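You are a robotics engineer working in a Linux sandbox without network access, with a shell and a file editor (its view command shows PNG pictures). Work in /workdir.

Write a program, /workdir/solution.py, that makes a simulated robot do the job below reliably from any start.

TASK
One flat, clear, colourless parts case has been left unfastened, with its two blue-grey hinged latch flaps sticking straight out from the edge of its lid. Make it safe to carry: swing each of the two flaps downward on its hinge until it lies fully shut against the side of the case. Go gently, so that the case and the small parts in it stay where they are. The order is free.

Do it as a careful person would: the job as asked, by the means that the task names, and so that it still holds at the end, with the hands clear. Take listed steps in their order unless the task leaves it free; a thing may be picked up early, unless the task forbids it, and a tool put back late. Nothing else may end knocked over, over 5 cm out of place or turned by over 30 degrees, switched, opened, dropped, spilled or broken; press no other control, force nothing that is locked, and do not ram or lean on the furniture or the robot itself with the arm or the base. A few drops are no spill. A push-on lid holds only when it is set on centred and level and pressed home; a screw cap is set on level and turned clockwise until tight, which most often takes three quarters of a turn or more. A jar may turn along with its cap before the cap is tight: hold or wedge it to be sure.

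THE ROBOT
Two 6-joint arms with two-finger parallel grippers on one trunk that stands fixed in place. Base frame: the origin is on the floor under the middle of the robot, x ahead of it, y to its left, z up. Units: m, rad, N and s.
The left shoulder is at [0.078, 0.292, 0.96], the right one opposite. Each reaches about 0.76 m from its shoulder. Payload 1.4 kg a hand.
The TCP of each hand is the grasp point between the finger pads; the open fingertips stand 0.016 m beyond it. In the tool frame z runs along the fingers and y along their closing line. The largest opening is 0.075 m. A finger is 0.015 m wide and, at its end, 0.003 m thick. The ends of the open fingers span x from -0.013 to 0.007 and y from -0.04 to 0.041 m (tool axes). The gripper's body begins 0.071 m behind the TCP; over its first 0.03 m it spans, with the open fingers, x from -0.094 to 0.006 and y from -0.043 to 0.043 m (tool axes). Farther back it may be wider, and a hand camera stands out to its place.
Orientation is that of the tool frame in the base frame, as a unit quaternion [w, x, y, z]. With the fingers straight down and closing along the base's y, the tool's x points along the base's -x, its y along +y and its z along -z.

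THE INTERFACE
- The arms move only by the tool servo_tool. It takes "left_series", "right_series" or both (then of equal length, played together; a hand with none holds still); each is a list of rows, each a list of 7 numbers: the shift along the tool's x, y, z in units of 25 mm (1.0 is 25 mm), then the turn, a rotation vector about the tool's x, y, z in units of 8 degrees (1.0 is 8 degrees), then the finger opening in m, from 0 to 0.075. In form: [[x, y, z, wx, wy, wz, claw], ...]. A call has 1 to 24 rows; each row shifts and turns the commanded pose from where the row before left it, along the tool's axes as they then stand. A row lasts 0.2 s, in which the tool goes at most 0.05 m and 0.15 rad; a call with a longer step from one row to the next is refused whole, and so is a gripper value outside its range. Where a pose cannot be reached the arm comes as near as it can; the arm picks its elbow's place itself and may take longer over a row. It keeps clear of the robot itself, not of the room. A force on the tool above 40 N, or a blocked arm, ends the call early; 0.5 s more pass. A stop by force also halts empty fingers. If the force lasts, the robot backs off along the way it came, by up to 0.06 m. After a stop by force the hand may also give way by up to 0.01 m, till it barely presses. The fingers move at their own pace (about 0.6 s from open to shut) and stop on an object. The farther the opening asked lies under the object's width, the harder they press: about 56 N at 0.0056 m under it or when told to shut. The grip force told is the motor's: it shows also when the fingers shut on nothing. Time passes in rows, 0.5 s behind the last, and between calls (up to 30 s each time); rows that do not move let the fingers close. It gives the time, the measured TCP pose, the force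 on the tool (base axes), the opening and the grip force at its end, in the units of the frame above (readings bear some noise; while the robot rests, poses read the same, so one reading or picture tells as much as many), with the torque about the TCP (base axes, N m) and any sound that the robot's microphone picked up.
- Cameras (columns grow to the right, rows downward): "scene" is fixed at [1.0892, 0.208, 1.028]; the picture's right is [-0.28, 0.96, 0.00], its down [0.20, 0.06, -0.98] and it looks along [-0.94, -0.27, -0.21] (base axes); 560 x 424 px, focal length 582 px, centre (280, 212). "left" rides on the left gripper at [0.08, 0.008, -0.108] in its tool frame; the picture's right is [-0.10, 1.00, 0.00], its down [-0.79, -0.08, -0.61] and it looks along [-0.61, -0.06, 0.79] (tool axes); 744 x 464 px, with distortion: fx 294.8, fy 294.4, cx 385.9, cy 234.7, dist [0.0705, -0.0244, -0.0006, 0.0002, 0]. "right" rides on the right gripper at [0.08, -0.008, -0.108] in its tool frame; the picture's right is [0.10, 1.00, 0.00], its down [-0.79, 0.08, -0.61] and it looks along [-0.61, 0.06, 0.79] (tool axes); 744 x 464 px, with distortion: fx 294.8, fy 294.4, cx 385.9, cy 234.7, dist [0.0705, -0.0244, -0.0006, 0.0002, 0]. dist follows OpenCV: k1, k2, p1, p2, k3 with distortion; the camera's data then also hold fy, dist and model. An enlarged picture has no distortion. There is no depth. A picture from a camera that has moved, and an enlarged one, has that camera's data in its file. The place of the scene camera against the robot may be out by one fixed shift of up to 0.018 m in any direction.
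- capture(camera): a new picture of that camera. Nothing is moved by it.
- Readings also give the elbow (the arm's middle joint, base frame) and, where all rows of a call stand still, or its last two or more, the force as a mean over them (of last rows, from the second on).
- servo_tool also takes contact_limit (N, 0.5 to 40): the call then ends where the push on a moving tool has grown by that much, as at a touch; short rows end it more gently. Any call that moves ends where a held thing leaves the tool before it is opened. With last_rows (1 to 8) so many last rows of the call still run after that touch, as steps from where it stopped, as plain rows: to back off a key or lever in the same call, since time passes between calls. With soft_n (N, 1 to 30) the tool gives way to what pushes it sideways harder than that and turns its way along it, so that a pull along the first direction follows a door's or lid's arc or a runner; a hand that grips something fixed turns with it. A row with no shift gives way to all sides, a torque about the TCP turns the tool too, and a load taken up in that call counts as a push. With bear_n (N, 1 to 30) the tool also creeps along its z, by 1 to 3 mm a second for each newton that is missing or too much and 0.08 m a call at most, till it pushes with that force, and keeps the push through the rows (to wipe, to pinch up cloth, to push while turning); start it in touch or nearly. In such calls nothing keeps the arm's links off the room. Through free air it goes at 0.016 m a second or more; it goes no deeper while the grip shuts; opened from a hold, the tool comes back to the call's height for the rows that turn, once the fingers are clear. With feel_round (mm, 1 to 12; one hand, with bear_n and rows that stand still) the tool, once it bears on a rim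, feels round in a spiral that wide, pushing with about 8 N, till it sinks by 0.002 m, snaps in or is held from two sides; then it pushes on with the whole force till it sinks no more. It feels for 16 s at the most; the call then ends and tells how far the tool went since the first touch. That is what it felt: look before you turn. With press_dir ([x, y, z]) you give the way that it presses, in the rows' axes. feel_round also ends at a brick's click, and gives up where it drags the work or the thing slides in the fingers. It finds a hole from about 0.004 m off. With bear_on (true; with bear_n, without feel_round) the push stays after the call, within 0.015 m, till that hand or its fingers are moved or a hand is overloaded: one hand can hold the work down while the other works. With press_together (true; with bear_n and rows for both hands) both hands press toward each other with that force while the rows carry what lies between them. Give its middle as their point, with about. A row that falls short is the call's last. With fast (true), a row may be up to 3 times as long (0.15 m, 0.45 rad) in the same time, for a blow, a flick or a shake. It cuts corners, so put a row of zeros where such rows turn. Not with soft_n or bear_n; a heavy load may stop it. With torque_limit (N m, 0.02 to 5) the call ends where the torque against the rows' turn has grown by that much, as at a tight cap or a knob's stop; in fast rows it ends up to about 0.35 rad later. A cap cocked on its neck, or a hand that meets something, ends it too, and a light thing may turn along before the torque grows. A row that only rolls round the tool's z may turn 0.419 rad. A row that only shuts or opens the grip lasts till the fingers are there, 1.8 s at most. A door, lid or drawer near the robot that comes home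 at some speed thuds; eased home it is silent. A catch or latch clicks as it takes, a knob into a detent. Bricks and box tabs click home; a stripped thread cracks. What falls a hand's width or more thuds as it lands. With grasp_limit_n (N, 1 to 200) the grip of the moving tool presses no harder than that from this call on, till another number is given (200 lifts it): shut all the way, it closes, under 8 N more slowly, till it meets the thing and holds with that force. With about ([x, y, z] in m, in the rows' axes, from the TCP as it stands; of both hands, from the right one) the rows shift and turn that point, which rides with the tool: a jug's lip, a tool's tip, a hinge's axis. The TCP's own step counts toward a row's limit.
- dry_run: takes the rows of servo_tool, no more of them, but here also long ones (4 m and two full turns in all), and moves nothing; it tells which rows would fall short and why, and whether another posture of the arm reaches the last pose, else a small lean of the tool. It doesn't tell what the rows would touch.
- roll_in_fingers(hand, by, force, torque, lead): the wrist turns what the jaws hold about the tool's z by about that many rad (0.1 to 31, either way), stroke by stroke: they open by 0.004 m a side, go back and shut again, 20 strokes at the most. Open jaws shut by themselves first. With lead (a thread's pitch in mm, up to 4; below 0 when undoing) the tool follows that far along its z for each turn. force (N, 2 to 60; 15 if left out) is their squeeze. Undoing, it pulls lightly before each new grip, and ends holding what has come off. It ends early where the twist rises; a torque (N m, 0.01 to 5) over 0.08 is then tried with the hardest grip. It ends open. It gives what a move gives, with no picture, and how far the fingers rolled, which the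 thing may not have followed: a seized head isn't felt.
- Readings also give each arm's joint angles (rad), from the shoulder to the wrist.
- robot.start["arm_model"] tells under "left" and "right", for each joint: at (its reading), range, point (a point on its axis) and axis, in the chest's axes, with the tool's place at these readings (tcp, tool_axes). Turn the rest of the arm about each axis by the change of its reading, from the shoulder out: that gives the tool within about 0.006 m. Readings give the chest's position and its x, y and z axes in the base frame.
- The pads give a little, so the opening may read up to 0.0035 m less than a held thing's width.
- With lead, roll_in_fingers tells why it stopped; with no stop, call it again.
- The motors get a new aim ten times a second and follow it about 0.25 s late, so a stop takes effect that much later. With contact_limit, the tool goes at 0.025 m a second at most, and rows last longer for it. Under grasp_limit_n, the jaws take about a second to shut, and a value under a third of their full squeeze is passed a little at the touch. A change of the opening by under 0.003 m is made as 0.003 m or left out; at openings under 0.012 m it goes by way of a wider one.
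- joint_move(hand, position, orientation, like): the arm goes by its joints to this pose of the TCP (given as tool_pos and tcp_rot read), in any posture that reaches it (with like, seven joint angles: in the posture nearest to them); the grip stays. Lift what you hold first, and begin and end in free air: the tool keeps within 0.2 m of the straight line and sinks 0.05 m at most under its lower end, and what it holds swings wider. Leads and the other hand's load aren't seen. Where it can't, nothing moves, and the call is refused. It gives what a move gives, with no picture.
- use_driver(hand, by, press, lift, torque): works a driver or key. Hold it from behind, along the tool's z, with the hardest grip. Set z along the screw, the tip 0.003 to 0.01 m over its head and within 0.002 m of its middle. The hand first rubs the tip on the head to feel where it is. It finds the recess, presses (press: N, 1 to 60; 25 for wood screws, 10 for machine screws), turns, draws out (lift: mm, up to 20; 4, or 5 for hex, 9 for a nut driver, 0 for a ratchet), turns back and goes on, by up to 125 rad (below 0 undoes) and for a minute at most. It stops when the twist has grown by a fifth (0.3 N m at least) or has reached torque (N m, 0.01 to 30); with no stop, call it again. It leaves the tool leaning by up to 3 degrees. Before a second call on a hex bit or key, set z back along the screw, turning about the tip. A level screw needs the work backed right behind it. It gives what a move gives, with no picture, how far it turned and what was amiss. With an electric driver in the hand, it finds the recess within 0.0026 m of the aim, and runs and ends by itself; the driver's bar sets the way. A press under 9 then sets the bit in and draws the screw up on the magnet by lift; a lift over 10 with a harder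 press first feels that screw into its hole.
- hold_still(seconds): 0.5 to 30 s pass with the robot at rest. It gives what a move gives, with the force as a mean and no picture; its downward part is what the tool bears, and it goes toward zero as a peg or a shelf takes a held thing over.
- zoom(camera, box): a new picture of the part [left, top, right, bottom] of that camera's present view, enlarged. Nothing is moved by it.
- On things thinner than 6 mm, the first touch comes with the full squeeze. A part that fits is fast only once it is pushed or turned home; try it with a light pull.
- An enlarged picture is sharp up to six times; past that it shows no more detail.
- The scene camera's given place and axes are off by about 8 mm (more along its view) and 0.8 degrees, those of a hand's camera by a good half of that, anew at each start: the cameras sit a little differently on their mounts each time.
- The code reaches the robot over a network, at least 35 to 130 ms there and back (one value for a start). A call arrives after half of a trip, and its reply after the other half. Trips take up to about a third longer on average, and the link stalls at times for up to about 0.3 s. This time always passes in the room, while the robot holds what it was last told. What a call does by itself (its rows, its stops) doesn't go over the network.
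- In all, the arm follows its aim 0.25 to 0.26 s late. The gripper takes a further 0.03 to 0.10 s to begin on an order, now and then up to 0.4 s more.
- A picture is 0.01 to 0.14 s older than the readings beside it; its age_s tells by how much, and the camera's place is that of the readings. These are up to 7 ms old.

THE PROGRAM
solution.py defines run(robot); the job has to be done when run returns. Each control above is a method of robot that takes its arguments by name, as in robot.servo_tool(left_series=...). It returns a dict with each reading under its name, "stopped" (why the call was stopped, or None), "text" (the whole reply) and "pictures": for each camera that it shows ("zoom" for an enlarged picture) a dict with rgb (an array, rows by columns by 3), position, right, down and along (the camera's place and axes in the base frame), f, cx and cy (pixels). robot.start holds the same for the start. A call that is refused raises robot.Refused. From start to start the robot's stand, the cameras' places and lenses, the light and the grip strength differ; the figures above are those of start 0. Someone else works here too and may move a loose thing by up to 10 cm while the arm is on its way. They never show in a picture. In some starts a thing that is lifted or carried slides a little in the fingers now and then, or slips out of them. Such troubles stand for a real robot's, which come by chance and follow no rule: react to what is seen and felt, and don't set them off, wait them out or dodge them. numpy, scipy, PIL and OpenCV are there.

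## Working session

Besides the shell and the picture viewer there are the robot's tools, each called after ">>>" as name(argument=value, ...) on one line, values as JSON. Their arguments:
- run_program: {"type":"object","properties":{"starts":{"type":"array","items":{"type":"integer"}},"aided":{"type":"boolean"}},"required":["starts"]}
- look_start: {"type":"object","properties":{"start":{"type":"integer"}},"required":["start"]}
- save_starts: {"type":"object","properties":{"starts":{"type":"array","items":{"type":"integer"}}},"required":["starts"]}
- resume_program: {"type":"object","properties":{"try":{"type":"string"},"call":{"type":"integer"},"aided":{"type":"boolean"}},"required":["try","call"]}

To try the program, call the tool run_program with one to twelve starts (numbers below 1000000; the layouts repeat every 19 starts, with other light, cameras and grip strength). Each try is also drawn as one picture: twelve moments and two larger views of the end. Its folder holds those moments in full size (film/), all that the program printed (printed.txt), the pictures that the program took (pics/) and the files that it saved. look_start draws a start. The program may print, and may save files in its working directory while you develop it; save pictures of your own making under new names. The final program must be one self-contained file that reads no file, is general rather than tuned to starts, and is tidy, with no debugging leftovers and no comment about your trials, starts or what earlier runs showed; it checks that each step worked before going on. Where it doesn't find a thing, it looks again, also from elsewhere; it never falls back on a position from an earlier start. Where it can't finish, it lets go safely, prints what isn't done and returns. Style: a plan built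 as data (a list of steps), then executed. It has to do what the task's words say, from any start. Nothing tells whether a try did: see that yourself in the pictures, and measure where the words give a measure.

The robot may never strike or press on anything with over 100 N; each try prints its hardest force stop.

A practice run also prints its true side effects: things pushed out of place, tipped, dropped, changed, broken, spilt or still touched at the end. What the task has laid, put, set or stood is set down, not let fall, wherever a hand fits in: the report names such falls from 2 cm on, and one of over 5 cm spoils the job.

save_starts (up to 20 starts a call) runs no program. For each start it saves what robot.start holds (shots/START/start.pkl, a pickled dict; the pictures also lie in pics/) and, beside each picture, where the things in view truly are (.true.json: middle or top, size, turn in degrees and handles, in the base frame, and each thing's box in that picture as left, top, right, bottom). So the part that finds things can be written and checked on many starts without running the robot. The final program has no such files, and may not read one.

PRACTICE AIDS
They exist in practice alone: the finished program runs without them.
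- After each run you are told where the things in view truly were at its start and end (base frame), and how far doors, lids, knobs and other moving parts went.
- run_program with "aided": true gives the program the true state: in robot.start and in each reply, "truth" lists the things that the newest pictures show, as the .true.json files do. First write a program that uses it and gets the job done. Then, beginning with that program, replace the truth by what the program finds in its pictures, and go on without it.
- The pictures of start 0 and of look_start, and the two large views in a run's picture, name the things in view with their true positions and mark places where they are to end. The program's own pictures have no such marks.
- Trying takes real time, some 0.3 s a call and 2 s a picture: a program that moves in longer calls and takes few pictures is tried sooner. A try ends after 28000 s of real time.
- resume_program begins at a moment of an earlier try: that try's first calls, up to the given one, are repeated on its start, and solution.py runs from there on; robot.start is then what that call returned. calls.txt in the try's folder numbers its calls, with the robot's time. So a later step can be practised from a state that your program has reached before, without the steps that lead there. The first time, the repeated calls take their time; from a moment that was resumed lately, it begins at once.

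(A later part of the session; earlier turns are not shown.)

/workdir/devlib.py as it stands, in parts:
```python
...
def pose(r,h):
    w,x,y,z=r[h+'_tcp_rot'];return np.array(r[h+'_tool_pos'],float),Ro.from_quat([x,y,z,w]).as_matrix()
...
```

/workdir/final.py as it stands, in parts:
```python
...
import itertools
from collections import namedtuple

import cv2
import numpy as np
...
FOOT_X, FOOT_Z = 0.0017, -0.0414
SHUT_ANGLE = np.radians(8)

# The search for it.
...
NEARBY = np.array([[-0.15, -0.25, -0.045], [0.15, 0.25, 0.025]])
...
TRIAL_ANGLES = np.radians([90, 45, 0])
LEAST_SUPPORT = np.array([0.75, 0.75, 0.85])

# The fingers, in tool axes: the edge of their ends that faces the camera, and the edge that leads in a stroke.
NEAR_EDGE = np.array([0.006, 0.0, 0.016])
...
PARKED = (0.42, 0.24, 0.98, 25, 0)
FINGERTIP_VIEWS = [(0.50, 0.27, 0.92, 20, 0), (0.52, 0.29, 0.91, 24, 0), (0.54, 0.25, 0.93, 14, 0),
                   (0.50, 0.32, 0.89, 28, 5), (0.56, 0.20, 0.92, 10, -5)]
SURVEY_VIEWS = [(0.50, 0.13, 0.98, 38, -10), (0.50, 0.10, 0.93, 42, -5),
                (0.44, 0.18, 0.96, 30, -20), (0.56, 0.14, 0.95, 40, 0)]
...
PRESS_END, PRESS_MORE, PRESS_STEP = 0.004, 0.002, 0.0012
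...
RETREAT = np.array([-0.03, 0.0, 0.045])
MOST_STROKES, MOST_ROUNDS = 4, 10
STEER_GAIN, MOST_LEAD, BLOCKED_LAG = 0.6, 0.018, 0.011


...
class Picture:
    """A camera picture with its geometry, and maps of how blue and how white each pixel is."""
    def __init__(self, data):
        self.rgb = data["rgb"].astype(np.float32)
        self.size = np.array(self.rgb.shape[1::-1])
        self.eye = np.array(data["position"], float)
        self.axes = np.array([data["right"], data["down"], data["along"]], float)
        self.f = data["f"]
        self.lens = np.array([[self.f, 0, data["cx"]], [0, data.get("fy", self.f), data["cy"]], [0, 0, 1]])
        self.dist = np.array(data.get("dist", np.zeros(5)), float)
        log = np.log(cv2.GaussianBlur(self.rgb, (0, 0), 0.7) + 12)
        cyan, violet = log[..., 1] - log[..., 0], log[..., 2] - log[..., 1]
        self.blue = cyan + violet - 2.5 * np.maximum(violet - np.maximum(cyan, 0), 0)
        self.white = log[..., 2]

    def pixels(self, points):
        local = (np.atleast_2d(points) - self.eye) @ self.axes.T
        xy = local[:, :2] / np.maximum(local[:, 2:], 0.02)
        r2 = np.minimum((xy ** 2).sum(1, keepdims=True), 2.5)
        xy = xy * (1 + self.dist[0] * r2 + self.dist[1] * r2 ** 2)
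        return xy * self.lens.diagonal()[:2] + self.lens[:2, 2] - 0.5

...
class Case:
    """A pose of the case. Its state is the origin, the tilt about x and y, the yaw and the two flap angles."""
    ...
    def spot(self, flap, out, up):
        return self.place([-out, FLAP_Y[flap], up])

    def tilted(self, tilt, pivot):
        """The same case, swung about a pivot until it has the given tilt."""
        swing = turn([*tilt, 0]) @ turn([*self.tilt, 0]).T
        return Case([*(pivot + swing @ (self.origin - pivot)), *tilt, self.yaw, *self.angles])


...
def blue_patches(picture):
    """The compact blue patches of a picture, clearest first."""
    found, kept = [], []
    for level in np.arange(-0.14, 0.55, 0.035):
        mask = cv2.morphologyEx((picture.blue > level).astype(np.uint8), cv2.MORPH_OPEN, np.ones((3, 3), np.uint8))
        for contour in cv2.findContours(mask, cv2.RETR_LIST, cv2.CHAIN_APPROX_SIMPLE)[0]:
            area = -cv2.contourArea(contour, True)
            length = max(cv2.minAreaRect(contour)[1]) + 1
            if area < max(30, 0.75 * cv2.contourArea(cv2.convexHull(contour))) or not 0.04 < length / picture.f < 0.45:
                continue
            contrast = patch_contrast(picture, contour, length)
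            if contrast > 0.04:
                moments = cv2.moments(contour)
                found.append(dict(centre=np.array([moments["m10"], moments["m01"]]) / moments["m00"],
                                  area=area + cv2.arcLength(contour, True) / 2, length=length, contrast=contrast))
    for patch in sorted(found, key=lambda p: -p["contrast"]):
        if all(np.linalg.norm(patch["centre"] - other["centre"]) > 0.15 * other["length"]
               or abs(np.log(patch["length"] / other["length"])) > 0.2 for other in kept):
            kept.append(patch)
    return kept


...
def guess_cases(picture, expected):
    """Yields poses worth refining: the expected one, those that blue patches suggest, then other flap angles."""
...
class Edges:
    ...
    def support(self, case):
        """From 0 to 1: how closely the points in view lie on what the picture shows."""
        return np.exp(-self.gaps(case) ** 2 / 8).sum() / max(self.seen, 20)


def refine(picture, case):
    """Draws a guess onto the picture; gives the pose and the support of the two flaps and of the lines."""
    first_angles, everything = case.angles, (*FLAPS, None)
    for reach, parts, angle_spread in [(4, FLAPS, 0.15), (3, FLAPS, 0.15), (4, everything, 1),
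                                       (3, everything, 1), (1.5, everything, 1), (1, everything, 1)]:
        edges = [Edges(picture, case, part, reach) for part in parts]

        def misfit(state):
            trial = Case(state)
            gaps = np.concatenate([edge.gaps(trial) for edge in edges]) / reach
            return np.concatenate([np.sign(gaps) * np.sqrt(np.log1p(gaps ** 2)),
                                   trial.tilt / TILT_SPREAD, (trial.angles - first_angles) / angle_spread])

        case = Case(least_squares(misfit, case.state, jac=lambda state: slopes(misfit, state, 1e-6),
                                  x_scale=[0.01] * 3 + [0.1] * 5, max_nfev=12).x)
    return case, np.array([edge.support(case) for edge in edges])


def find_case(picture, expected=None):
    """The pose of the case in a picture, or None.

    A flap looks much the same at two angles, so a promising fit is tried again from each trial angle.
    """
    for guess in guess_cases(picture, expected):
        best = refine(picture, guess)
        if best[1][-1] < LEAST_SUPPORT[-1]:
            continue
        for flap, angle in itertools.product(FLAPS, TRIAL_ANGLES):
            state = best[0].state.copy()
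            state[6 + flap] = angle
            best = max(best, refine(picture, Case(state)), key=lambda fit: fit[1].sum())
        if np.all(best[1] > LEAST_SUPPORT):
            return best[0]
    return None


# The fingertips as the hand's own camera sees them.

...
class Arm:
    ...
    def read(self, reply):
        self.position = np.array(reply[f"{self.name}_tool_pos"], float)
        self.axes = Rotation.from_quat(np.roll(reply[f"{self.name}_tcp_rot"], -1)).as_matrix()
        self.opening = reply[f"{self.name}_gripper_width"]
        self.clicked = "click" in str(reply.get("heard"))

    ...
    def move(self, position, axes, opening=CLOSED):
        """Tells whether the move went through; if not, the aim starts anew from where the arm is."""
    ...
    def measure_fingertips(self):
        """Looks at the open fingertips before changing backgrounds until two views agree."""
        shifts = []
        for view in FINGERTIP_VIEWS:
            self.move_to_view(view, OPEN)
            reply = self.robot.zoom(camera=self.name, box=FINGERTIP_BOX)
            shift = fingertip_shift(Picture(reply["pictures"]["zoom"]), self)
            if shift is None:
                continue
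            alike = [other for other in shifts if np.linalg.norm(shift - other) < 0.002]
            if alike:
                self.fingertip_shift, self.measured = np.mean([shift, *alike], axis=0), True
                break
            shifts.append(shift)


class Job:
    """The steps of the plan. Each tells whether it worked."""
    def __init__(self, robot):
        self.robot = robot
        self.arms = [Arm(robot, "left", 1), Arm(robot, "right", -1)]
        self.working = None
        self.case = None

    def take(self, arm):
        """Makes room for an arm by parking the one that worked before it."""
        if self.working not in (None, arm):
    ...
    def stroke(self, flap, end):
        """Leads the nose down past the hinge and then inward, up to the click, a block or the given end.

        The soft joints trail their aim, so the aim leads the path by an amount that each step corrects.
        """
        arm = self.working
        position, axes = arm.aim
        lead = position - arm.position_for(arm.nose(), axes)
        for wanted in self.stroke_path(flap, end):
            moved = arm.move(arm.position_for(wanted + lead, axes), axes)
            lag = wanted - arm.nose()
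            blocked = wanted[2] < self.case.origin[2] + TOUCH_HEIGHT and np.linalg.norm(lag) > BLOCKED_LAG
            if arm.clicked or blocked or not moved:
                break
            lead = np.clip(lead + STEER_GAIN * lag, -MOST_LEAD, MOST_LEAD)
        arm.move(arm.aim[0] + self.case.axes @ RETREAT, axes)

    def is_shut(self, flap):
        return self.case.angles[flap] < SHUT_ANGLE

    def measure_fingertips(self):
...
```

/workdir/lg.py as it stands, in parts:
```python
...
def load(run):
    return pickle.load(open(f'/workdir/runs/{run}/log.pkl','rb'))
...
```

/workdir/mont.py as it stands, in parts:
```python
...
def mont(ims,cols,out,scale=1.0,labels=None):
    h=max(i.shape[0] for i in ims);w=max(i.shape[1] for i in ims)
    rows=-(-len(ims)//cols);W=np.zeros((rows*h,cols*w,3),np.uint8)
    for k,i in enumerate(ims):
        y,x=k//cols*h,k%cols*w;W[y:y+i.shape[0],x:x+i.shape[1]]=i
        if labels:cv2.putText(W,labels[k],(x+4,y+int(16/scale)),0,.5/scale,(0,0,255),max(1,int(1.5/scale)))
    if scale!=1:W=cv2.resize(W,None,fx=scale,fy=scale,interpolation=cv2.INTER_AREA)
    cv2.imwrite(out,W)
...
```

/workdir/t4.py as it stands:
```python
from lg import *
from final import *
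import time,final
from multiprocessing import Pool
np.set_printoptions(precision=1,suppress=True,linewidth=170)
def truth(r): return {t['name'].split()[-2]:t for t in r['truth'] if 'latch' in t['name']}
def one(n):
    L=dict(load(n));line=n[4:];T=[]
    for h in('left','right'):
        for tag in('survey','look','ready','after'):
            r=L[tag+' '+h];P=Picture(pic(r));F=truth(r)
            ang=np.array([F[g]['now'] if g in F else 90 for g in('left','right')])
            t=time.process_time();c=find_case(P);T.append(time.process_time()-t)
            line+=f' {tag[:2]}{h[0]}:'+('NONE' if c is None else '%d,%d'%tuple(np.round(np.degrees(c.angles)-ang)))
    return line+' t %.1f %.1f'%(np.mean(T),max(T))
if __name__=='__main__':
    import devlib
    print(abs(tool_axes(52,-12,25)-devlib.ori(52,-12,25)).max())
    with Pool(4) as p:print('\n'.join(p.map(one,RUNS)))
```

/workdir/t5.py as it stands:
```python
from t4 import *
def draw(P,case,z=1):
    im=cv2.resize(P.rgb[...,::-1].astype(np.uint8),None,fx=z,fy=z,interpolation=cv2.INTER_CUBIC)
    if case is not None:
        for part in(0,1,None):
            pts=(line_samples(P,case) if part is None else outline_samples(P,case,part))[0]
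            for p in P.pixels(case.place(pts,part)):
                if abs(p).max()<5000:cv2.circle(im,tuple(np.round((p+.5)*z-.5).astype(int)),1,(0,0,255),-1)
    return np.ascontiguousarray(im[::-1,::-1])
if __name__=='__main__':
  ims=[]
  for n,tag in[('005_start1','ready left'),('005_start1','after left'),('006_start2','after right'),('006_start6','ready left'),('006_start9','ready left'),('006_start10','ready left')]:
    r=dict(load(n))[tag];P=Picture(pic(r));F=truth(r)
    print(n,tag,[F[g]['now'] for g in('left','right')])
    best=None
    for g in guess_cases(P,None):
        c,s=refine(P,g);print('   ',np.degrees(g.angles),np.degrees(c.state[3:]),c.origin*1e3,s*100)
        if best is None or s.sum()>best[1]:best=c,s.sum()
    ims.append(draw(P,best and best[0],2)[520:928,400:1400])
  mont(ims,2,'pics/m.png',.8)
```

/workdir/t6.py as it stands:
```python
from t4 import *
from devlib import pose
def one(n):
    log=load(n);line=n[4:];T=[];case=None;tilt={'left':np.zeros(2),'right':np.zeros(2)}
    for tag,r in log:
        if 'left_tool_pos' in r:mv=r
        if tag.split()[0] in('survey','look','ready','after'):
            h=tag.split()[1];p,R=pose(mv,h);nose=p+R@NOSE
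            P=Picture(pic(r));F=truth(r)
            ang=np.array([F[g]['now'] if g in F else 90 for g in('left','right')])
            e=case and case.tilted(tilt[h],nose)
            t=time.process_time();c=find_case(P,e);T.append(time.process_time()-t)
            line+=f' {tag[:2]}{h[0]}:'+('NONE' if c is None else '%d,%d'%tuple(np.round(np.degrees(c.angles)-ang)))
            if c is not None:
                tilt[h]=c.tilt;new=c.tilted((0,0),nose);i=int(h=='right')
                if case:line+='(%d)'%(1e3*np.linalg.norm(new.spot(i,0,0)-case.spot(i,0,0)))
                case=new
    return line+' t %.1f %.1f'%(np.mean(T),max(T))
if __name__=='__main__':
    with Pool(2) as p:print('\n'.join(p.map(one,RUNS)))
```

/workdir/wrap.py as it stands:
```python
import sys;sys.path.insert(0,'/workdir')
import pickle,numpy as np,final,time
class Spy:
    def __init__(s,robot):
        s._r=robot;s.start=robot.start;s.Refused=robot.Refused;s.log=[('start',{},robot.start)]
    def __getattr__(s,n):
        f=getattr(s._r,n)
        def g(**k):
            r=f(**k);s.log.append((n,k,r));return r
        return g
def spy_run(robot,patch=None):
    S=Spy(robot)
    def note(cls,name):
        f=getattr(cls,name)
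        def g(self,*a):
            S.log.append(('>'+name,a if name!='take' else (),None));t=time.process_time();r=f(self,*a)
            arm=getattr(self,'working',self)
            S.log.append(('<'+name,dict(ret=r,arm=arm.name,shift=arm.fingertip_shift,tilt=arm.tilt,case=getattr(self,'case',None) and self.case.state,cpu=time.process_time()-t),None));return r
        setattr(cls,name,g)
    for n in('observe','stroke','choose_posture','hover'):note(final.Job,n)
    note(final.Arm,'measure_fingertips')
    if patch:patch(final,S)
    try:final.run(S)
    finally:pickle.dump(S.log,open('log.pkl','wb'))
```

View /workdir/pics/m.png

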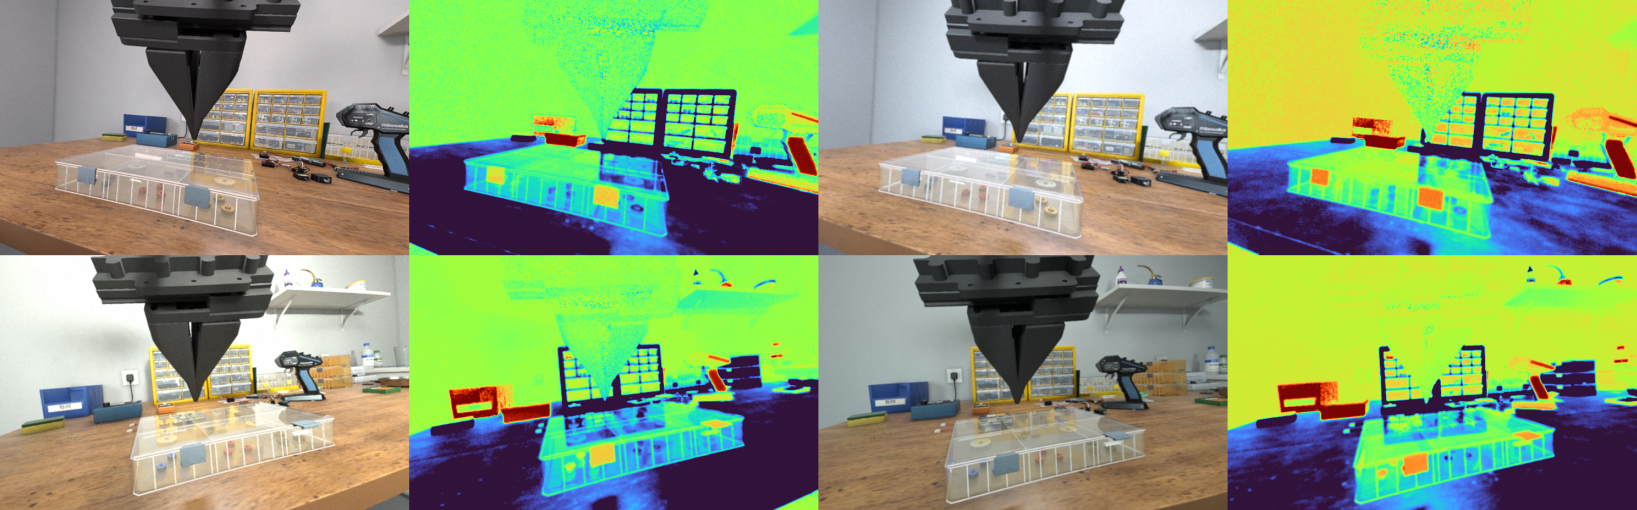

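```bash
cd /workdir && cp final.py final_v1.py && python3 - <<'EOF'
s=open('final.py').read()
old=s[s.index("        log = np.log(cv2.GaussianBlur(self.rgb"):s.index("    def pixels(self")]
s=s.replace(old,'''
    @cached_property
    def tones(self):
        """The logarithms of red, green and blue, with the colour cast that shows on the grey gripper taken out."""
        cast = np.log(self.rgb[GRIPPER_PATCH].mean((0, 1)) + 12) - GRIPPER_TINT
        return (np.log(cv2.GaussianBlur(self.rgb, (0, 0), 0.7) + 12) - cast).astype(np.float32)

    @cached_property
    def blue(self):
        """High for the flaps' blue-grey, and lower for violet things."""
        cyan, violet = np.moveaxis(np.diff(self.tones), -1, 0)
        return cyan + violet - 2.5 * np.maximum(violet - np.maximum(cyan, 0), 0)

    @cached_property
    def white(self):
        return self.tones[..., 2].copy()

''')
s=s.replace("from collections import namedtuple\n","from collections import namedtuple\nfrom functools import cached_property\n")
s=s.replace("LEAST_SUPPORT = np.array([0.75, 0.75, 0.85])\n","LEAST_SUPPORT = np.array([0.75, 0.75, 0.85])\nGRIPPER_PATCH, GRIPPER_TINT = np.s_[385:455, 290:480], np.array([0, 0.045, 0.05])\n")
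s=s.replace("np.arange(-0.14, 0.55, 0.035)","np.arange(-0.06, 0.4, 0.03)")
old=s[s.index("FINGERTIP_VIEWS = "):s.index("SURVEY_VIEWS = ")]
s=s.replace(old,'''FINGERTIP_VIEWS = [(0.50, 0.32, 0.92, 20, 6), (0.53, 0.34, 0.91, 16, 8), (0.51, 0.30, 0.89, 24, 8),
                   (0.50, 0.36, 0.93, 22, 0), (0.54, 0.26, 0.93, 12, 0), (0.48, 0.27, 0.91, 26, 0),
                   (0.56, 0.20, 0.92, 10, -5), (0.56, 0.30, 0.90, 20, 5)]
''')
s=s.replace("np.linalg.norm(shift - other) < 0.002]","np.linalg.norm(shift - other) < 0.0025]")
s=s.replace("SHUT_ANGLE = np.radians(8)\n","SHUT_ANGLE, SHUT_ANGLE_AFTER_CLICK = np.radians([8, 13])\n")
s=s.replace("        self.case = None\n\n    def take","        self.case = None\n        self.clicked = [False, False]\n\n    def take")
s=s.replace("            if arm.clicked or blocked or not moved:\n                break\n","            if arm.clicked or blocked or not moved:\n                break\n")
s=s.replace("        arm.move(arm.aim[0] + self.case.axes @ RETREAT, axes)\n","        self.clicked[flap] |= arm.clicked\n        arm.move(arm.aim[0] + self.case.axes @ RETREAT, axes)\n")
s=s.replace("return self.case.angles[flap] < SHUT_ANGLE\n","return self.case.angles[flap] < (SHUT_ANGLE_AFTER_CLICK if self.clicked[flap] else SHUT_ANGLE)\n")
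open('final.py','w').write(s)
EOF
cat > t11.py <<'EOF'
import sys,glob,pickle,importlib,numpy as np,cv2
from multiprocessing import Pool
from devlib import pose
np.set_printoptions(precision=2,suppress=True,linewidth=170)
def spoil(d,rng):
    x=d['rgb'].astype(np.float32)*np.exp(rng.normal(0,.05,3)+rng.normal(0,.12))
    x=cv2.GaussianBlur(x,(0,0),rng.uniform(.3,.8))+rng.normal(0,rng.uniform(0,3),x.shape)
    return dict(d,rgb=np.clip(x,0,255).astype(np.uint8))
def one(a):
    mod,d,bad=a;F=importlib.import_module(mod);log=pickle.load(open(d+'/log.pkl','rb'));out=[];case=None;tilt={'left':np.zeros(2),'right':np.zeros(2)};sh={};rng=np.random.default_rng(int(d.split('start')[1]));shut=[0,0]
    for n,k,r in log:
        if n=='servo_tool':mv=r
        if n=='capture':cap=r
        if n=='>stroke':shut[k[0]]=1
        if n=='<measure_fingertips':sh[k['arm']]=k['shift']
        if n=='<observe' and k['ret']:
            h=k['arm'];p,R=pose(mv,h);nose=p+R@(F.NOSE+sh[h]);D=cap['pictures'][h];P=F.Picture(spoil(D,rng) if bad else D)
            c=F.find_case(P,case and case.tilted(tilt[h],nose));case=F.Case(k['case']);tilt[h]=k['tilt']
            out.append((d[5:],len(out),*([np.nan]*6 if c is None else [*(np.degrees(c.angles)-90*(1-np.array(shut))),*F.refine(P,c)[1],1e3*np.linalg.norm(c.tilted((0,0),nose).origin-case.origin)])))
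    return out
if __name__=='__main__':
    mod,bad=sys.argv[1],int(sys.argv[2])
    with Pool(2) as p:R=sum(p.map(one,[(mod,d,bad) for d in sorted(glob.glob('runs/%s_*'%sys.argv[3]))]),[])
    A=np.array([r[2:] for r in R]);print(mod,bad,len(A),'none',[r[:2] for r in R if np.isnan(r[2])])
    print(np.nanpercentile(A,[0,3,50,97,100],axis=0))
    for r in R:
        if max(abs(r[2]),abs(r[3]))>4 or min(r[4:7])<.88:print('  ',r[:2],np.array(r[2:]))
EOF
export OMP_NUM_THREADS=1 OPENBLAS_NUM_THREADS=1; python3 t11.py final 0 011; python3 t11.py final 1 011;  python3 t11.py final_v1 1 011 | head -8
```

```text
final 0 96 none []
[[ -3.01 -12.88   0.89   0.89   0.97   0.  ]
 [ -2.3   -2.11   0.93   0.93   0.98   0.  ]
 [  0.34  -0.57   0.97   0.98   0.99   0.05]
 [  1.22   0.7    0.99   0.99   0.99   2.37]
 [  1.7    1.11   0.99   0.99   1.    10.95]]
   ('011_start101', 0) [ -3.01 -12.88   0.96   0.98   0.99   0.21]
   ('011_start111', 0) [-0.85 -8.7   0.89  0.89  0.99  0.14]
final 1 96 none [('011_start102', 7), ('011_start103', 6), ('011_start108', 6), ('011_start110', 4)]
[[ -3.15 -12.46   0.9    0.78   0.87   0.01]
 [ -2.56  -3.39   0.92   0.92   0.93   0.02]
 [  0.22  -0.72   0.97   0.97   0.99   0.23]
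 [  1.45   0.86   0.99   0.99   0.99   3.7 ]
 [  1.92   1.25   0.99   0.99   1.    11.09]]
   ('011_start101', 0) [ -2.07 -12.46   0.93   0.95   0.99   1.13]
   ('011_start102', 3) [-0.6  -2.64  0.95  0.96  0.87  0.53]
   ('011_start107', 0) [-2.84 -5.03  0.97  0.93  0.92  5.3 ]
   ('011_start108', 7) [-0.47 -1.02  0.93  0.78  0.94  2.48]
   ('011_start111', 0) [-1.09 -8.99  0.91  0.89  0.99  0.75]
final_v1 1 96 none [('011_start100', 1), ('011_start100', 6), ('011_start101', 0), ('011_start101', 4), ('011_start102', 7), ('011_start103', 0), ('011_start103', 5), ('011_start103', 6), ('011_start104', 1), ('011_start107', 0), ('011_start108', 0), ('011_start108', 5), ('011_start108', 6), ('011_start110', 4)]
[[ -8.66 -14.73   0.73   0.81   0.88   0.01]
 [ -4.59  -7.36   0.83   0.86   0.94   0.02]
 [  0.1   -0.7    0.96   0.96   0.98   0.35]
 [  2.47   1.86   0.99   0.99   0.99   5.01]
 [  7.43   6.39   0.99   0.99   1.    10.5 ]]
   ('011_start100', 7) [  7.43 -14.73   0.73   0.84   0.96   5.38]
   ('011_start101', 1) [-0.27 -2.57  0.89  0.86  0.98  1.63]
```

```bash
cd /workdir && cat > t12.py <<'EOF'
from t5 import *
from t11 import spoil
from devlib import pose
ims=[];lab=[]
for d,j in [('011_start102', 7), ('011_start103', 6), ('011_start108', 6), ('011_start110', 4)]:
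    log=pickle.load(open('runs/'+d+'/log.pkl','rb'));case=None;tilt={'left':np.zeros(2),'right':np.zeros(2)};sh={};rng=np.random.default_rng(int(d.split('start')[1]));i=0
    for n,k,r in log:
        if n=='servo_tool':mv=r
        if n=='capture':cap=r
        if n=='<measure_fingertips':sh[k['arm']]=k['shift']
        if n=='<observe' and k['ret']:
            h=k['arm'];p,R=pose(mv,h);nose=p+R@(NOSE+sh[h]);P=Picture(spoil(cap['pictures'][h],rng));case=Case(k['case']);tilt[h]=k['tilt']
            if i==j:
                c,s=refine(P,case.tilted(tilt[h],nose));print(d,s*100,np.degrees(c.angles))
                ims+=[draw(P,c,2)[500:928,200:1100],cv2.resize(cv2.applyColorMap(np.clip((P.blue+.5)*255,0,255).astype(np.uint8),cv2.COLORMAP_TURBO)[::-1,::-1],None,fx=2,fy=2)[500:928,200:1100]]
            i+=1
mont(ims,2,'pics/m.png',.7)
EOF
OMP_NUM_THREADS=1 python3 t12.py
```

```text
011_start102 [90.15 98.54 40.47] [ -8.94 -12.68]
011_start103 [82.66 65.82 75.58] [-0.33 -1.49]
011_start108 [96.14 96.22 81.99] [ 0.28 -1.77]
011_start110 [93.8  74.01 73.62] [ 1.31 87.83]
```

View /workdir/pics/m.png

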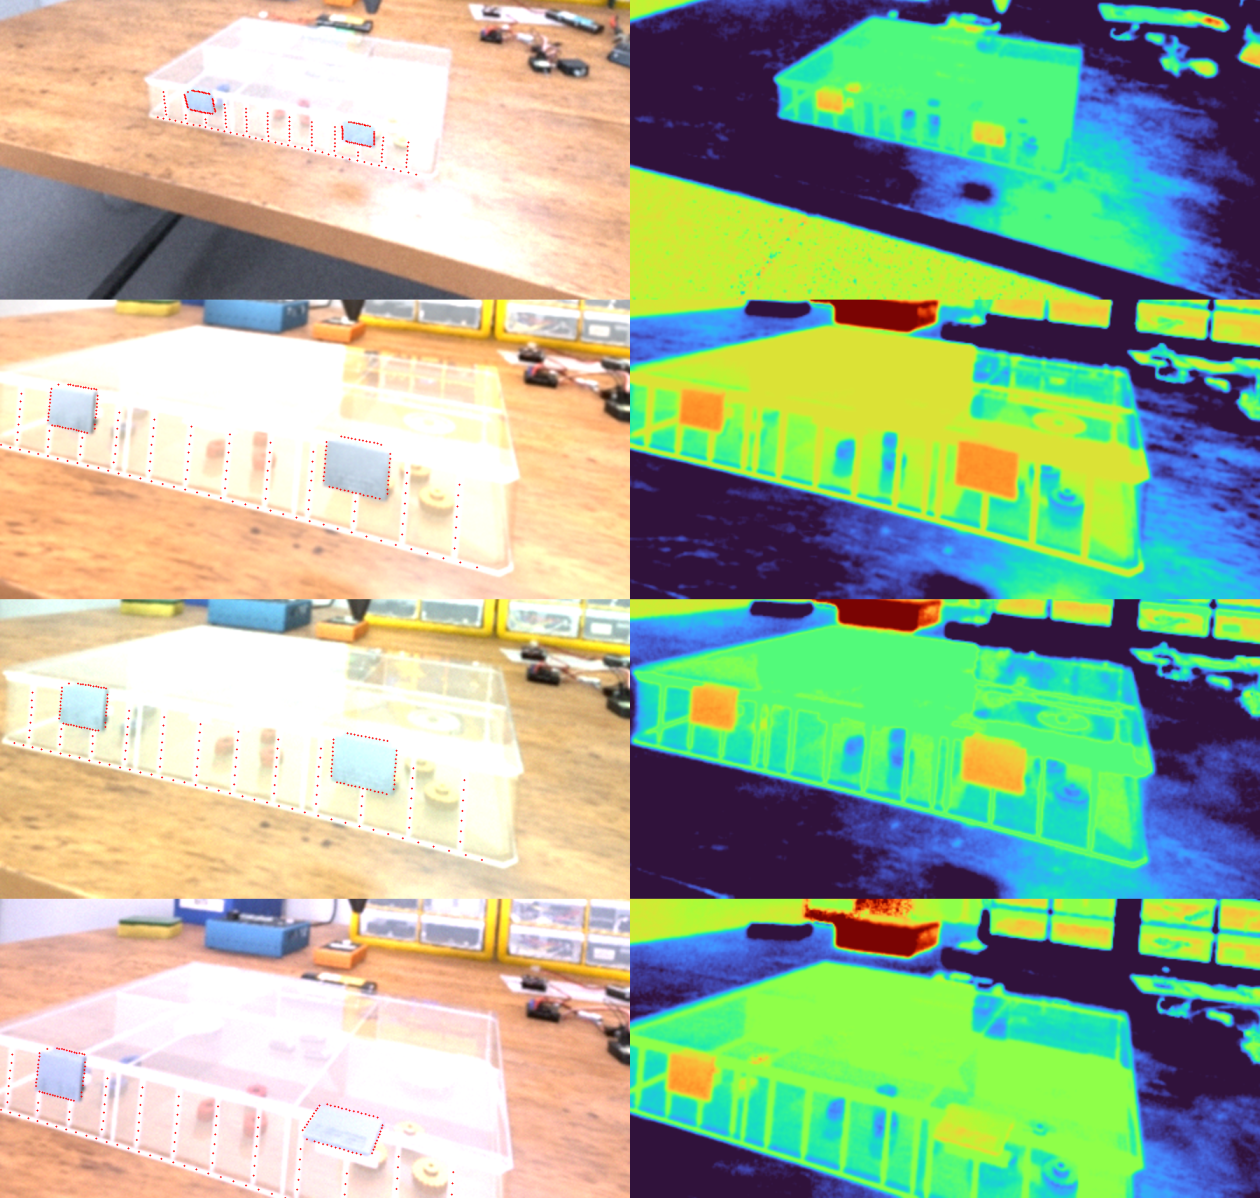

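```bash
cd /workdir && python3 - <<'EOF'
s=open('final.py').read()
old=s[s.index('def find_case('):s.index('# The fingertips as')]
s=s.replace(old,'''def best_of(fits):
    return max(fits, key=lambda fit: fit.support.sum())


def find_case(picture, expected=None):
    """The first sure pose of the case in a picture, else the best of the fair ones, else None.

    A flap looks much the same at two angles, so a promising fit is tried again from each trial angle.
    """
    fair = []
    for guess in guess_cases(picture, expected):
        fit = refine(picture, guess)
        if fit.support[-1] < FAIR_SUPPORT[-1]:
            continue
        for flap, angle in itertools.product(FLAPS, TRIAL_ANGLES):
            state = fit.case.state.copy()
            state[6 + flap] = angle
            fit = best_of([fit, refine(picture, Case(state))])
        if np.all(fit.support > SURE_SUPPORT):
            return fit.case
        if np.all(fit.support > FAIR_SUPPORT):
            fair.append(fit)
    return best_of(fair).case if fair else None


''')
s=s.replace("LEAST_SUPPORT = np.array([0.75, 0.75, 0.85])\n","FAIR_SUPPORT, SURE_SUPPORT = np.array([[0.63, 0.63, 0.7], [0.8, 0.8, 0.88]])\n")
s=s.replace('''def refine(picture, case):
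    """Draws a guess onto the picture; gives the pose and the support of the two flaps and of the lines."""
''','''Fit = namedtuple("Fit", "case support")


def refine(picture, case):
    """Pulls a guess onto the picture; gives the pose and the support of the two flaps and of the lines."""
''')
s=s.replace("    return case, np.array([edge.support(case) for edge in edges])","    return Fit(case, np.array([edge.support(case) for edge in edges]))")
open('final.py','w').write(s)
EOF
export OMP_NUM_THREADS=1 OPENBLAS_NUM_THREADS=1; python3 t11.py final 1 011; python3 t6.py | cut -c1-140; sed -n 1,62p final.py; sed -n '/^class Arm/,$p' final.py
```

```text
final 1 96 none [('011_start102', 7)]
[[ -3.15 -12.46   0.83   0.65   0.74   0.01]
 [ -2.49  -3.15   0.92   0.87   0.87   0.02]
 [  0.22  -0.74   0.97   0.97   0.99   0.24]
 [  1.44   0.85   0.99   0.99   0.99   3.51]
 [  1.92   1.25   0.99   0.99   1.    11.09]]
   ('011_start101', 0) [ -2.07 -12.46   0.93   0.95   0.99   1.13]
   ('011_start102', 3) [-0.6  -2.6   0.95  0.96  0.88  0.51]
   ('011_start103', 6) [-0.03 -0.95  0.83  0.65  0.76  2.57]
   ('011_start107', 0) [-2.84 -5.03  0.97  0.93  0.92  5.3 ]
   ('011_start108', 6) [ 0.29 -1.84  0.96  0.96  0.82  0.87]
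   ('011_start108', 7) [-0.47 -1.02  0.93  0.78  0.94  2.48]
   ('011_start110', 4) [ 1.33 -2.2   0.94  0.74  0.74  1.57]
   ('011_start111', 0) [-1.09 -8.99  0.91  0.89  0.99  0.75]
start0 sul:0,0 sur:1,1(16) lol:1,1(11) rel:0,0(1) afl:-1,0(4) lor:0,1(15) rer:1,0(2) afr:1,-2(2) t 0.9 1.2
start1 sul:0,0 sur:0,0(13) lol:0,0(14) rel:0,-1(1) afl:-1,0(1) lor:1,1(18) rer:1,1(3) afr:1,-1(2) t 1.2 2.1
start3 sul:-1,-1 sur:0,-1(12) lol:0,0(17) rel:0,0(1) afl:-1,-1(2) lor:1,1(15) rer:1,1(1) afr:1,-1(2) t 0.9 1.1
start5 sul:1,0 sur:0,-1(13) lol:1,-1(15) rel:0,-1(2) afl:-1,-1(2) lor:0,1(17) rer:0,0(4) afr:0,-1(3) t 1.1 2.4
start2 sul:0,0 sur:0,0(12) lol:1,-1(18) rel:-1,-1(1) afl:-1,0(1) lor:1,1(13) rer:1,0(1) afr:1,0(9) t 0.8 1.0
start4 sul:1,0 sur:0,0(6) lol:1,0(5) rel:-1,0(1) afl:-2,0(3) lor:0,1(3) rer:1,0(3) afr:0,-2(3) t 0.9 1.7
start6 sul:-1,-1 sur:-1,1(24) lol:1,0(18) rel:-1,-1(4) afl:-2,0(4) lor:0,1(19) rer:0,1(1) afr:0,-2(4) t 0.9 1.7
start9 sul:0,-1 sur:1,0(20) lol:1,0(23) rel:-1,0(1) afl:1,-1(1) lor:0,1(21) rer:1,0(2) afr:0,-1(2) t 2.0 8.4
start10 sul:-1,-1 sur:-2,-10(11) lol:0,-1(13) rel:0,-1(4) afl:-1,0(4) lor:0,1(8) rer:1,0(0) afr:1,-1(3) t 0.9 1.5
start13 sul:-1,-1 sur:-2,-1(28) lol:0,0(19) rel:-1,-1(3) afl:-1,-1(4) lor:0,2(24) rer:1,0(0) afr:0,-2(7) t 1.0 1.5
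start15 sul:-1,-2 sur:1,-1(14) lol:0,0(13) rel:-1,-1(3) afl:-2,0(3) lor:2,-2(14) rer:1,0(1) afr:1,0(3) t 1.0 1.3
start17 sul:1,-1 sur:2,-1(13) lol:1,0(8) rel:0,0(1) afl:-1,-1(2) lor:0,2(7) rer:0,1(1) afr:1,-1(3) t 0.9 1.2
"""Swings the two latch flaps of a clear parts case shut with the closed fingertips.

A hand camera finds the case by fitting a model of its front: two blue flaps, white ribs and a foot line.
Each flap is stroked down and inward in small steps until its catch clicks, and is then looked at again.

Case axes: origin on the hinge line midway between the flaps, x into the case, y to the left, z up.
A flap's angle is 0 when it is shut and 90 degrees when it sticks straight out.
Lengths are in m and angles in rad, but for the tool's lean, yaw and roll, which are in degrees.
"""
import itertools
from collections import namedtuple
from functools import cached_property

import cv2
import numpy as np
from scipy.ndimage import map_coordinates
from scipy.optimize import least_squares
from scipy.spatial.transform import Rotation

# The case. A shut flap is a plate, a catch and a knuckle, each as (x from, x to, half width, z from, z to).
LEFT, RIGHT = FLAPS = (0, 1)
FLAP_Y = (0.0805, -0.0805)
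FLAP_BOXES = [(-0.0046, -0.0032, 0.0148, -0.0202, 0.0016),
              (-0.0032, -0.0001, 0.0124, -0.0162, -0.0146),
              (-0.0032, 0.0005, 0.0121, -0.0009, 0.0011)]
RIB_X, RIB_PITCH = 0.0029, 0.0228
FOOT_X, FOOT_Z = 0.0017, -0.0414
SHUT_ANGLE, SHUT_ANGLE_AFTER_CLICK = np.radians([8, 13])

# The search for it.
WORK_SPACE = np.array([[0.45, -0.45, 0.68], [0.92, 0.45, 0.88]])
NEARBY = np.array([[-0.15, -0.25, -0.045], [0.15, 0.25, 0.025]])
TILT_SPREAD = np.radians(4)
TRIAL_ANGLES = np.radians([90, 45, 0])
FAIR_SUPPORT, SURE_SUPPORT = np.array([[0.63, 0.63, 0.7], [0.8, 0.8, 0.88]])
GRIPPER_PATCH, GRIPPER_TINT = np.s_[385:455, 290:480], np.array([0, 0.045, 0.05])

# The fingers, in tool axes: the edge of their ends that faces the camera, and the edge that leads in a stroke.
NEAR_EDGE = np.array([0.006, 0.0, 0.016])
NOSE = np.array([-0.007, 0.0, 0.016])
END_HALF_GAP = 0.0012
OPEN, CLOSED = 0.075, 0.0
FINGERTIP_BOX = [246, 127, 526, 301]

# Poses of the left hand as (x, y, z, lean, yaw); those of the right hand are their mirror images.
PARKED = (0.42, 0.24, 0.98, 25, 0)
FINGERTIP_VIEWS = [(0.50, 0.32, 0.92, 20, 6), (0.53, 0.34, 0.91, 16, 8), (0.51, 0.30, 0.89, 24, 8),
                   (0.50, 0.36, 0.93, 22, 0), (0.54, 0.26, 0.93, 12, 0), (0.48, 0.27, 0.91, 26, 0),
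                   (0.56, 0.20, 0.92, 10, -5), (0.56, 0.30, 0.90, 20, 5)]
SURVEY_VIEWS = [(0.50, 0.13, 0.98, 38, -10), (0.50, 0.10, 0.93, 42, -5),
                (0.44, 0.18, 0.96, 30, -20), (0.56, 0.14, 0.95, 40, 0)]

# The stroke. Postures are (lean, roll): a flatter hand reaches farther, and rolls its camera off the table.
POSTURES = [(52, 0), (57, 25), (63, 45)]
INWARD_YAW = 12
SPARE_REACH = 0.012
# Spots are places of the nose as (out from the hinge, above the hinge).
LOOK_SPOTS = [(0.042, 0.085), (0.060, 0.105), (0.030, 0.115)]
READY_SPOTS = [(0.012, 0.045), (0.020, 0.058), (0.036, 0.072)]
LOOK_TOLERANCE, READY_TOLERANCE = 0.03, 0.012
# Legs of the stroke as (out, above, step length). A last leg presses inward, and farther at each new stroke.
DOWN_LEGS = [(0.012, 0.040, 0.006), (0.012, 0.023, 0.006), (0.012, -0.009, 0.004), (0.011, -0.0105, 0.002)]
class Arm:
    """One arm: the pose it is told, the pose it reads, and what its camera has shown about their errors."""

    def __init__(self, robot, name, side):
        self.robot, self.name, self.side = robot, name, side
        self.fingertip_shift = np.zeros(3)
        self.measured = False
        self.tilt = np.zeros(2)
        self.read(robot.start)
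        self.aim = self.position, self.axes

    def read(self, reply):
        self.position = np.array(reply[f"{self.name}_tool_pos"], float)
        self.axes = Rotation.from_quat(np.roll(reply[f"{self.name}_tcp_rot"], -1)).as_matrix()
        self.opening = reply[f"{self.name}_gripper_width"]
        self.clicked = "click" in str(reply.get("heard"))

    def nose(self):
        return self.position + self.axes @ (NOSE + self.fingertip_shift)

    def position_for(self, nose, axes):
        return nose - axes @ (NOSE + self.fingertip_shift)

    def series(self, position, axes, opening):
        """The rows of an even, straight move from the present aim."""
        shift = self.aim[1].T @ (position - self.aim[0])
        swing = Rotation.from_matrix(self.aim[1].T @ axes).as_rotvec()
        count = int(np.clip(np.ceil(max(np.linalg.norm(shift) / 0.025, np.linalg.norm(swing) / 0.1)), 1, 24))
        shift, swing = shift / count, swing / count
        rows = [[*(turn(-k * swing) @ shift / 0.025), *(swing / np.radians(8)), opening] for k in range(count)]
        return {f"{self.name}_series": np.array(rows).tolist()}

    def reaches(self, position, axes):
        return "every row is in reach" in self.robot.dry_run(**self.series(position, axes, CLOSED))

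    def move(self, position, axes, opening=CLOSED):
        """Tells whether the move went through; if not, the aim starts anew from where the arm is."""
        reply = self.robot.servo_tool(**self.series(position, axes, opening))
        self.read(reply)
        arrived = (not reply["stopped"] and "out of reach" not in reply["text"]
                   and np.linalg.norm(self.position - position) < 0.035)
        self.aim = (position, axes) if arrived else (self.position, self.axes)
        return arrived

    def move_to_view(self, view, opening=CLOSED):
        x, y, z, lean, yaw = view
        pose = np.array([x, self.side * y, z]), tool_axes(lean, self.side * yaw)
        return self.move(*pose, opening) or self.move(*pose, opening)

    def measure_fingertips(self):
        """Looks at the open fingertips before changing backgrounds until two views agree."""
        shifts = []
        for view in FINGERTIP_VIEWS:
            self.move_to_view(view, OPEN)
            reply = self.robot.zoom(camera=self.name, box=FINGERTIP_BOX)
            shift = fingertip_shift(Picture(reply["pictures"]["zoom"]), self)
            if shift is None:
                continue
            alike = [other for other in shifts if np.linalg.norm(shift - other) < 0.0025]
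            if alike:
                self.fingertip_shift, self.measured = np.mean([shift, *alike], axis=0), True
                break
            shifts.append(shift)


class Job:
    """The steps of the plan. Each tells whether it worked."""

    def __init__(self, robot):
        self.robot = robot
        self.arms = [Arm(robot, "left", 1), Arm(robot, "right", -1)]
        self.working = None
        self.case = None
        self.clicked = [False, False]

    def take(self, arm):
        """Makes room for an arm by parking the one that worked before it."""
        if self.working not in (None, arm):
            self.working.move_to_view(PARKED)
        self.working = arm

    def working_first(self):
        return sorted(self.arms, key=lambda arm: arm is not self.working)

    def observe(self):
        """Finds the case from where the working arm stands.

        The case lies level, so any tilt that it shows is an error of the arm's readings. It is kept with
        the arm, and the case is stored level, at its seen place relative to the fingertips.
        """
        arm = self.working
        picture = Picture(self.robot.capture(camera=arm.name)["pictures"][arm.name])
        seen = find_case(picture, self.case and self.case.tilted(arm.tilt, arm.nose()))
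        if seen is not None:
            arm.tilt, self.case = seen.tilt, seen.tilted((0, 0), arm.nose())
        return seen is not None

    def stroke_axes(self, arm, flap, posture):
        side = np.sign(FLAP_Y[flap])
        return turn([*arm.tilt, 0]) @ self.case.axes @ tool_axes(posture[0], -side * INWARD_YAW, side * posture[1])

    def in_reach(self, arm, flap, posture, spare=0):
        axes = self.stroke_axes(arm, flap, posture)
        return arm.reaches(arm.position_for(self.case.spot(flap, PRESS_END - spare, -0.02), axes), axes)

    def choose_posture(self, flap):
        """Takes an arm that reaches the end of the stroke, with room to spare if it can, and gives its posture."""
        hinge = self.case.spot(flap, 0, 0)
        arms = sorted((arm for arm in self.arms if arm.measured), key=lambda arm: -arm.side * hinge[1])
        for spare, posture, arm in itertools.product((SPARE_REACH, 0), POSTURES, arms):
            if self.in_reach(arm, flap, posture, spare):
                self.take(arm)
                return posture
        return None

    def hover(self, flap, posture, spots, tolerance):
        """Looks at a flap from the first spot that shows it; tells whether it lies where it was expected."""
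        arm, expected = self.working, self.case.spot(flap, 0, 0)
        for spot in spots:
            axes = self.stroke_axes(arm, flap, posture)
            if arm.move(arm.position_for(self.case.spot(flap, *spot), axes), axes) and self.observe():
                return np.linalg.norm(self.case.spot(flap, 0, 0) - expected) < tolerance
        self.survey()
        return False

    def stroke_path(self, flap, end):
        path = [self.working.nose()]
        for out, up, step in [*DOWN_LEGS, (end, DOWN_LEGS[-1][1], PRESS_STEP)]:
            goal = self.case.spot(flap, out, up)
            steps = int(np.ceil(np.linalg.norm(goal - path[-1]) / step - 0.01))
            path += list(np.linspace(path[-1], goal, steps + 1)[1:])
        return path[1:]

    def stroke(self, flap, end):
        """Leads the nose down past the hinge and then inward, up to the click, a block or the given end.

        The soft joints trail their aim, so the aim leads the path by an amount that each step corrects.
        """
        arm = self.working
        position, axes = arm.aim
        lead = position - arm.position_for(arm.nose(), axes)
        for wanted in self.stroke_path(flap, end):
            moved = arm.move(arm.position_for(wanted + lead, axes), axes)
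            lag = wanted - arm.nose()
            blocked = wanted[2] < self.case.origin[2] + TOUCH_HEIGHT and np.linalg.norm(lag) > BLOCKED_LAG
            if arm.clicked or blocked or not moved:
                break
            lead = np.clip(lead + STEER_GAIN * lag, -MOST_LEAD, MOST_LEAD)
        self.clicked[flap] |= arm.clicked
        arm.move(arm.aim[0] + self.case.axes @ RETREAT, axes)

    def is_shut(self, flap):
        return self.case.angles[flap] < (SHUT_ANGLE_AFTER_CLICK if self.clicked[flap] else SHUT_ANGLE)

    def measure_fingertips(self):
        for arm in self.arms:
            self.take(arm)
            arm.measure_fingertips()
        return any(arm.measured for arm in self.arms)

    def survey(self):
        for view in SURVEY_VIEWS:
            for arm in self.working_first():
                self.take(arm)
                if arm.move_to_view(view) and self.observe():
                    return True
        self.case = None
        return False

    def shut_flap(self, flap):
        """Looks, comes close, looks again and strokes, until a close look shows the flap shut."""
        strokes = 0
        for _ in range(MOST_ROUNDS):
            posture = self.case and self.choose_posture(flap)
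            if posture is None:
                break
            if not self.hover(flap, posture, LOOK_SPOTS, LOOK_TOLERANCE):
                continue
            if self.is_shut(flap) or strokes == MOST_STROKES:
                return self.is_shut(flap)
            if self.in_reach(self.working, flap, posture) and self.hover(flap, posture, READY_SPOTS, READY_TOLERANCE):
                self.stroke(flap, PRESS_END - strokes * PRESS_MORE)
                strokes += 1
        return False

    def shut_flap_if_open(self, flap):
        return self.case is not None and (self.is_shut(flap) or self.shut_flap(flap))

    def park(self):
        return all([arm.move_to_view(PARKED) for arm in self.working_first()])


Step = namedtuple("Step", "goal action arguments needed", defaults=((), False))

# A step that is needed ends the plan when it fails. Of two steps with one goal, the later has the last word.
PLAN = [Step("measure the fingertips", Job.measure_fingertips, needed=True),
        Step("find the case", Job.survey, needed=True),
        Step("shut the left flap", Job.shut_flap, (LEFT,)),
        Step("shut the right flap", Job.shut_flap, (RIGHT,)),
        Step("look the case over", Job.survey, needed=True),
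        Step("shut the left flap", Job.shut_flap_if_open, (LEFT,)),
        Step("shut the right flap", Job.shut_flap_if_open, (RIGHT,))]
LAST_STEP = Step("take the hands clear", Job.park)


def execute(job, step):
    try:
        return step.action(job, *step.arguments)
    except job.robot.Refused as refusal:
        print(f"Refused while trying to {step.goal}: {refusal}")
        return False


def run(robot):
    job = Job(robot)
    done = {step.goal: False for step in PLAN}
    for step in PLAN:
        done[step.goal] = execute(job, step)
        if step.needed and not done[step.goal]:
            break
    done[LAST_STEP.goal] = execute(job, LAST_STEP)
    left_over = [goal for goal, worked in done.items() if not worked]
    print("Not done: " + "; ".join(left_over) if left_over else "Both flaps are shut.")
```

```bash
cd /workdir && python3 - <<'EOF'
s=open('final.py').read()
s=s.replace("self.case.spot(flap, PRESS_END - spare, -0.02)","self.case.spot(flap, PRESS_END - spare, LOWEST_AIM)")
s=s.replace("SPARE_REACH = 0.012\n","SPARE_REACH, LOWEST_AIM = 0.012, -0.02\n")
s=s.replace("np.linalg.norm(self.position - position) < 0.035)","np.linalg.norm(self.position - position) < MOST_TRAIL)")
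s=s.replace("STEER_GAIN, MOST_LEAD, BLOCKED_LAG = 0.6, 0.018, 0.011\n","\n# The soft joints: how the aim is steered, and how far the tool may trail it.\nSTEER_GAIN, MOST_LEAD, BLOCKED_LAG, MOST_TRAIL = 0.6, 0.018, 0.011, 0.035\n")
s=s.replace("# The search for it.\n","# The search for it. Spaces are boxes given by two corners; NEARBY is reckoned from where it was last seen.\n")
open('final.py','w').write(s)
EOF
cat > solution.py <<'EOF'
import sys;sys.path.insert(0,'/workdir')
from wrap import spy_run
import numpy as np
def patch(F,S):
    f=F.Job.stroke;v=int(S.start['left_tool_pos'][0]*1e4)%2;hit=set()
    def g(self,flap,end):
        if flap not in hit:
            hit.add(flap);d=[[(.025,0,0),(0,.04,0)],[(.008,0,0),(-.012,0,0)]][v][flap]
            self.case=F.Case(self.case.state+np.r_[d,0,0,0,0,0]);n=len(S.log);f(self,flap,end)
            print(flap,d,'max force',max(round(np.linalg.norm(r[self.working.name+'_force'])) for a,k,r in S.log[n:] if a=='servo_tool'),end='; ')
        else:f(self,flap,end)
    F.Job.stroke=g
def run(robot):
    spy_run(robot,patch)
EOF
```

```text
(no output)
```

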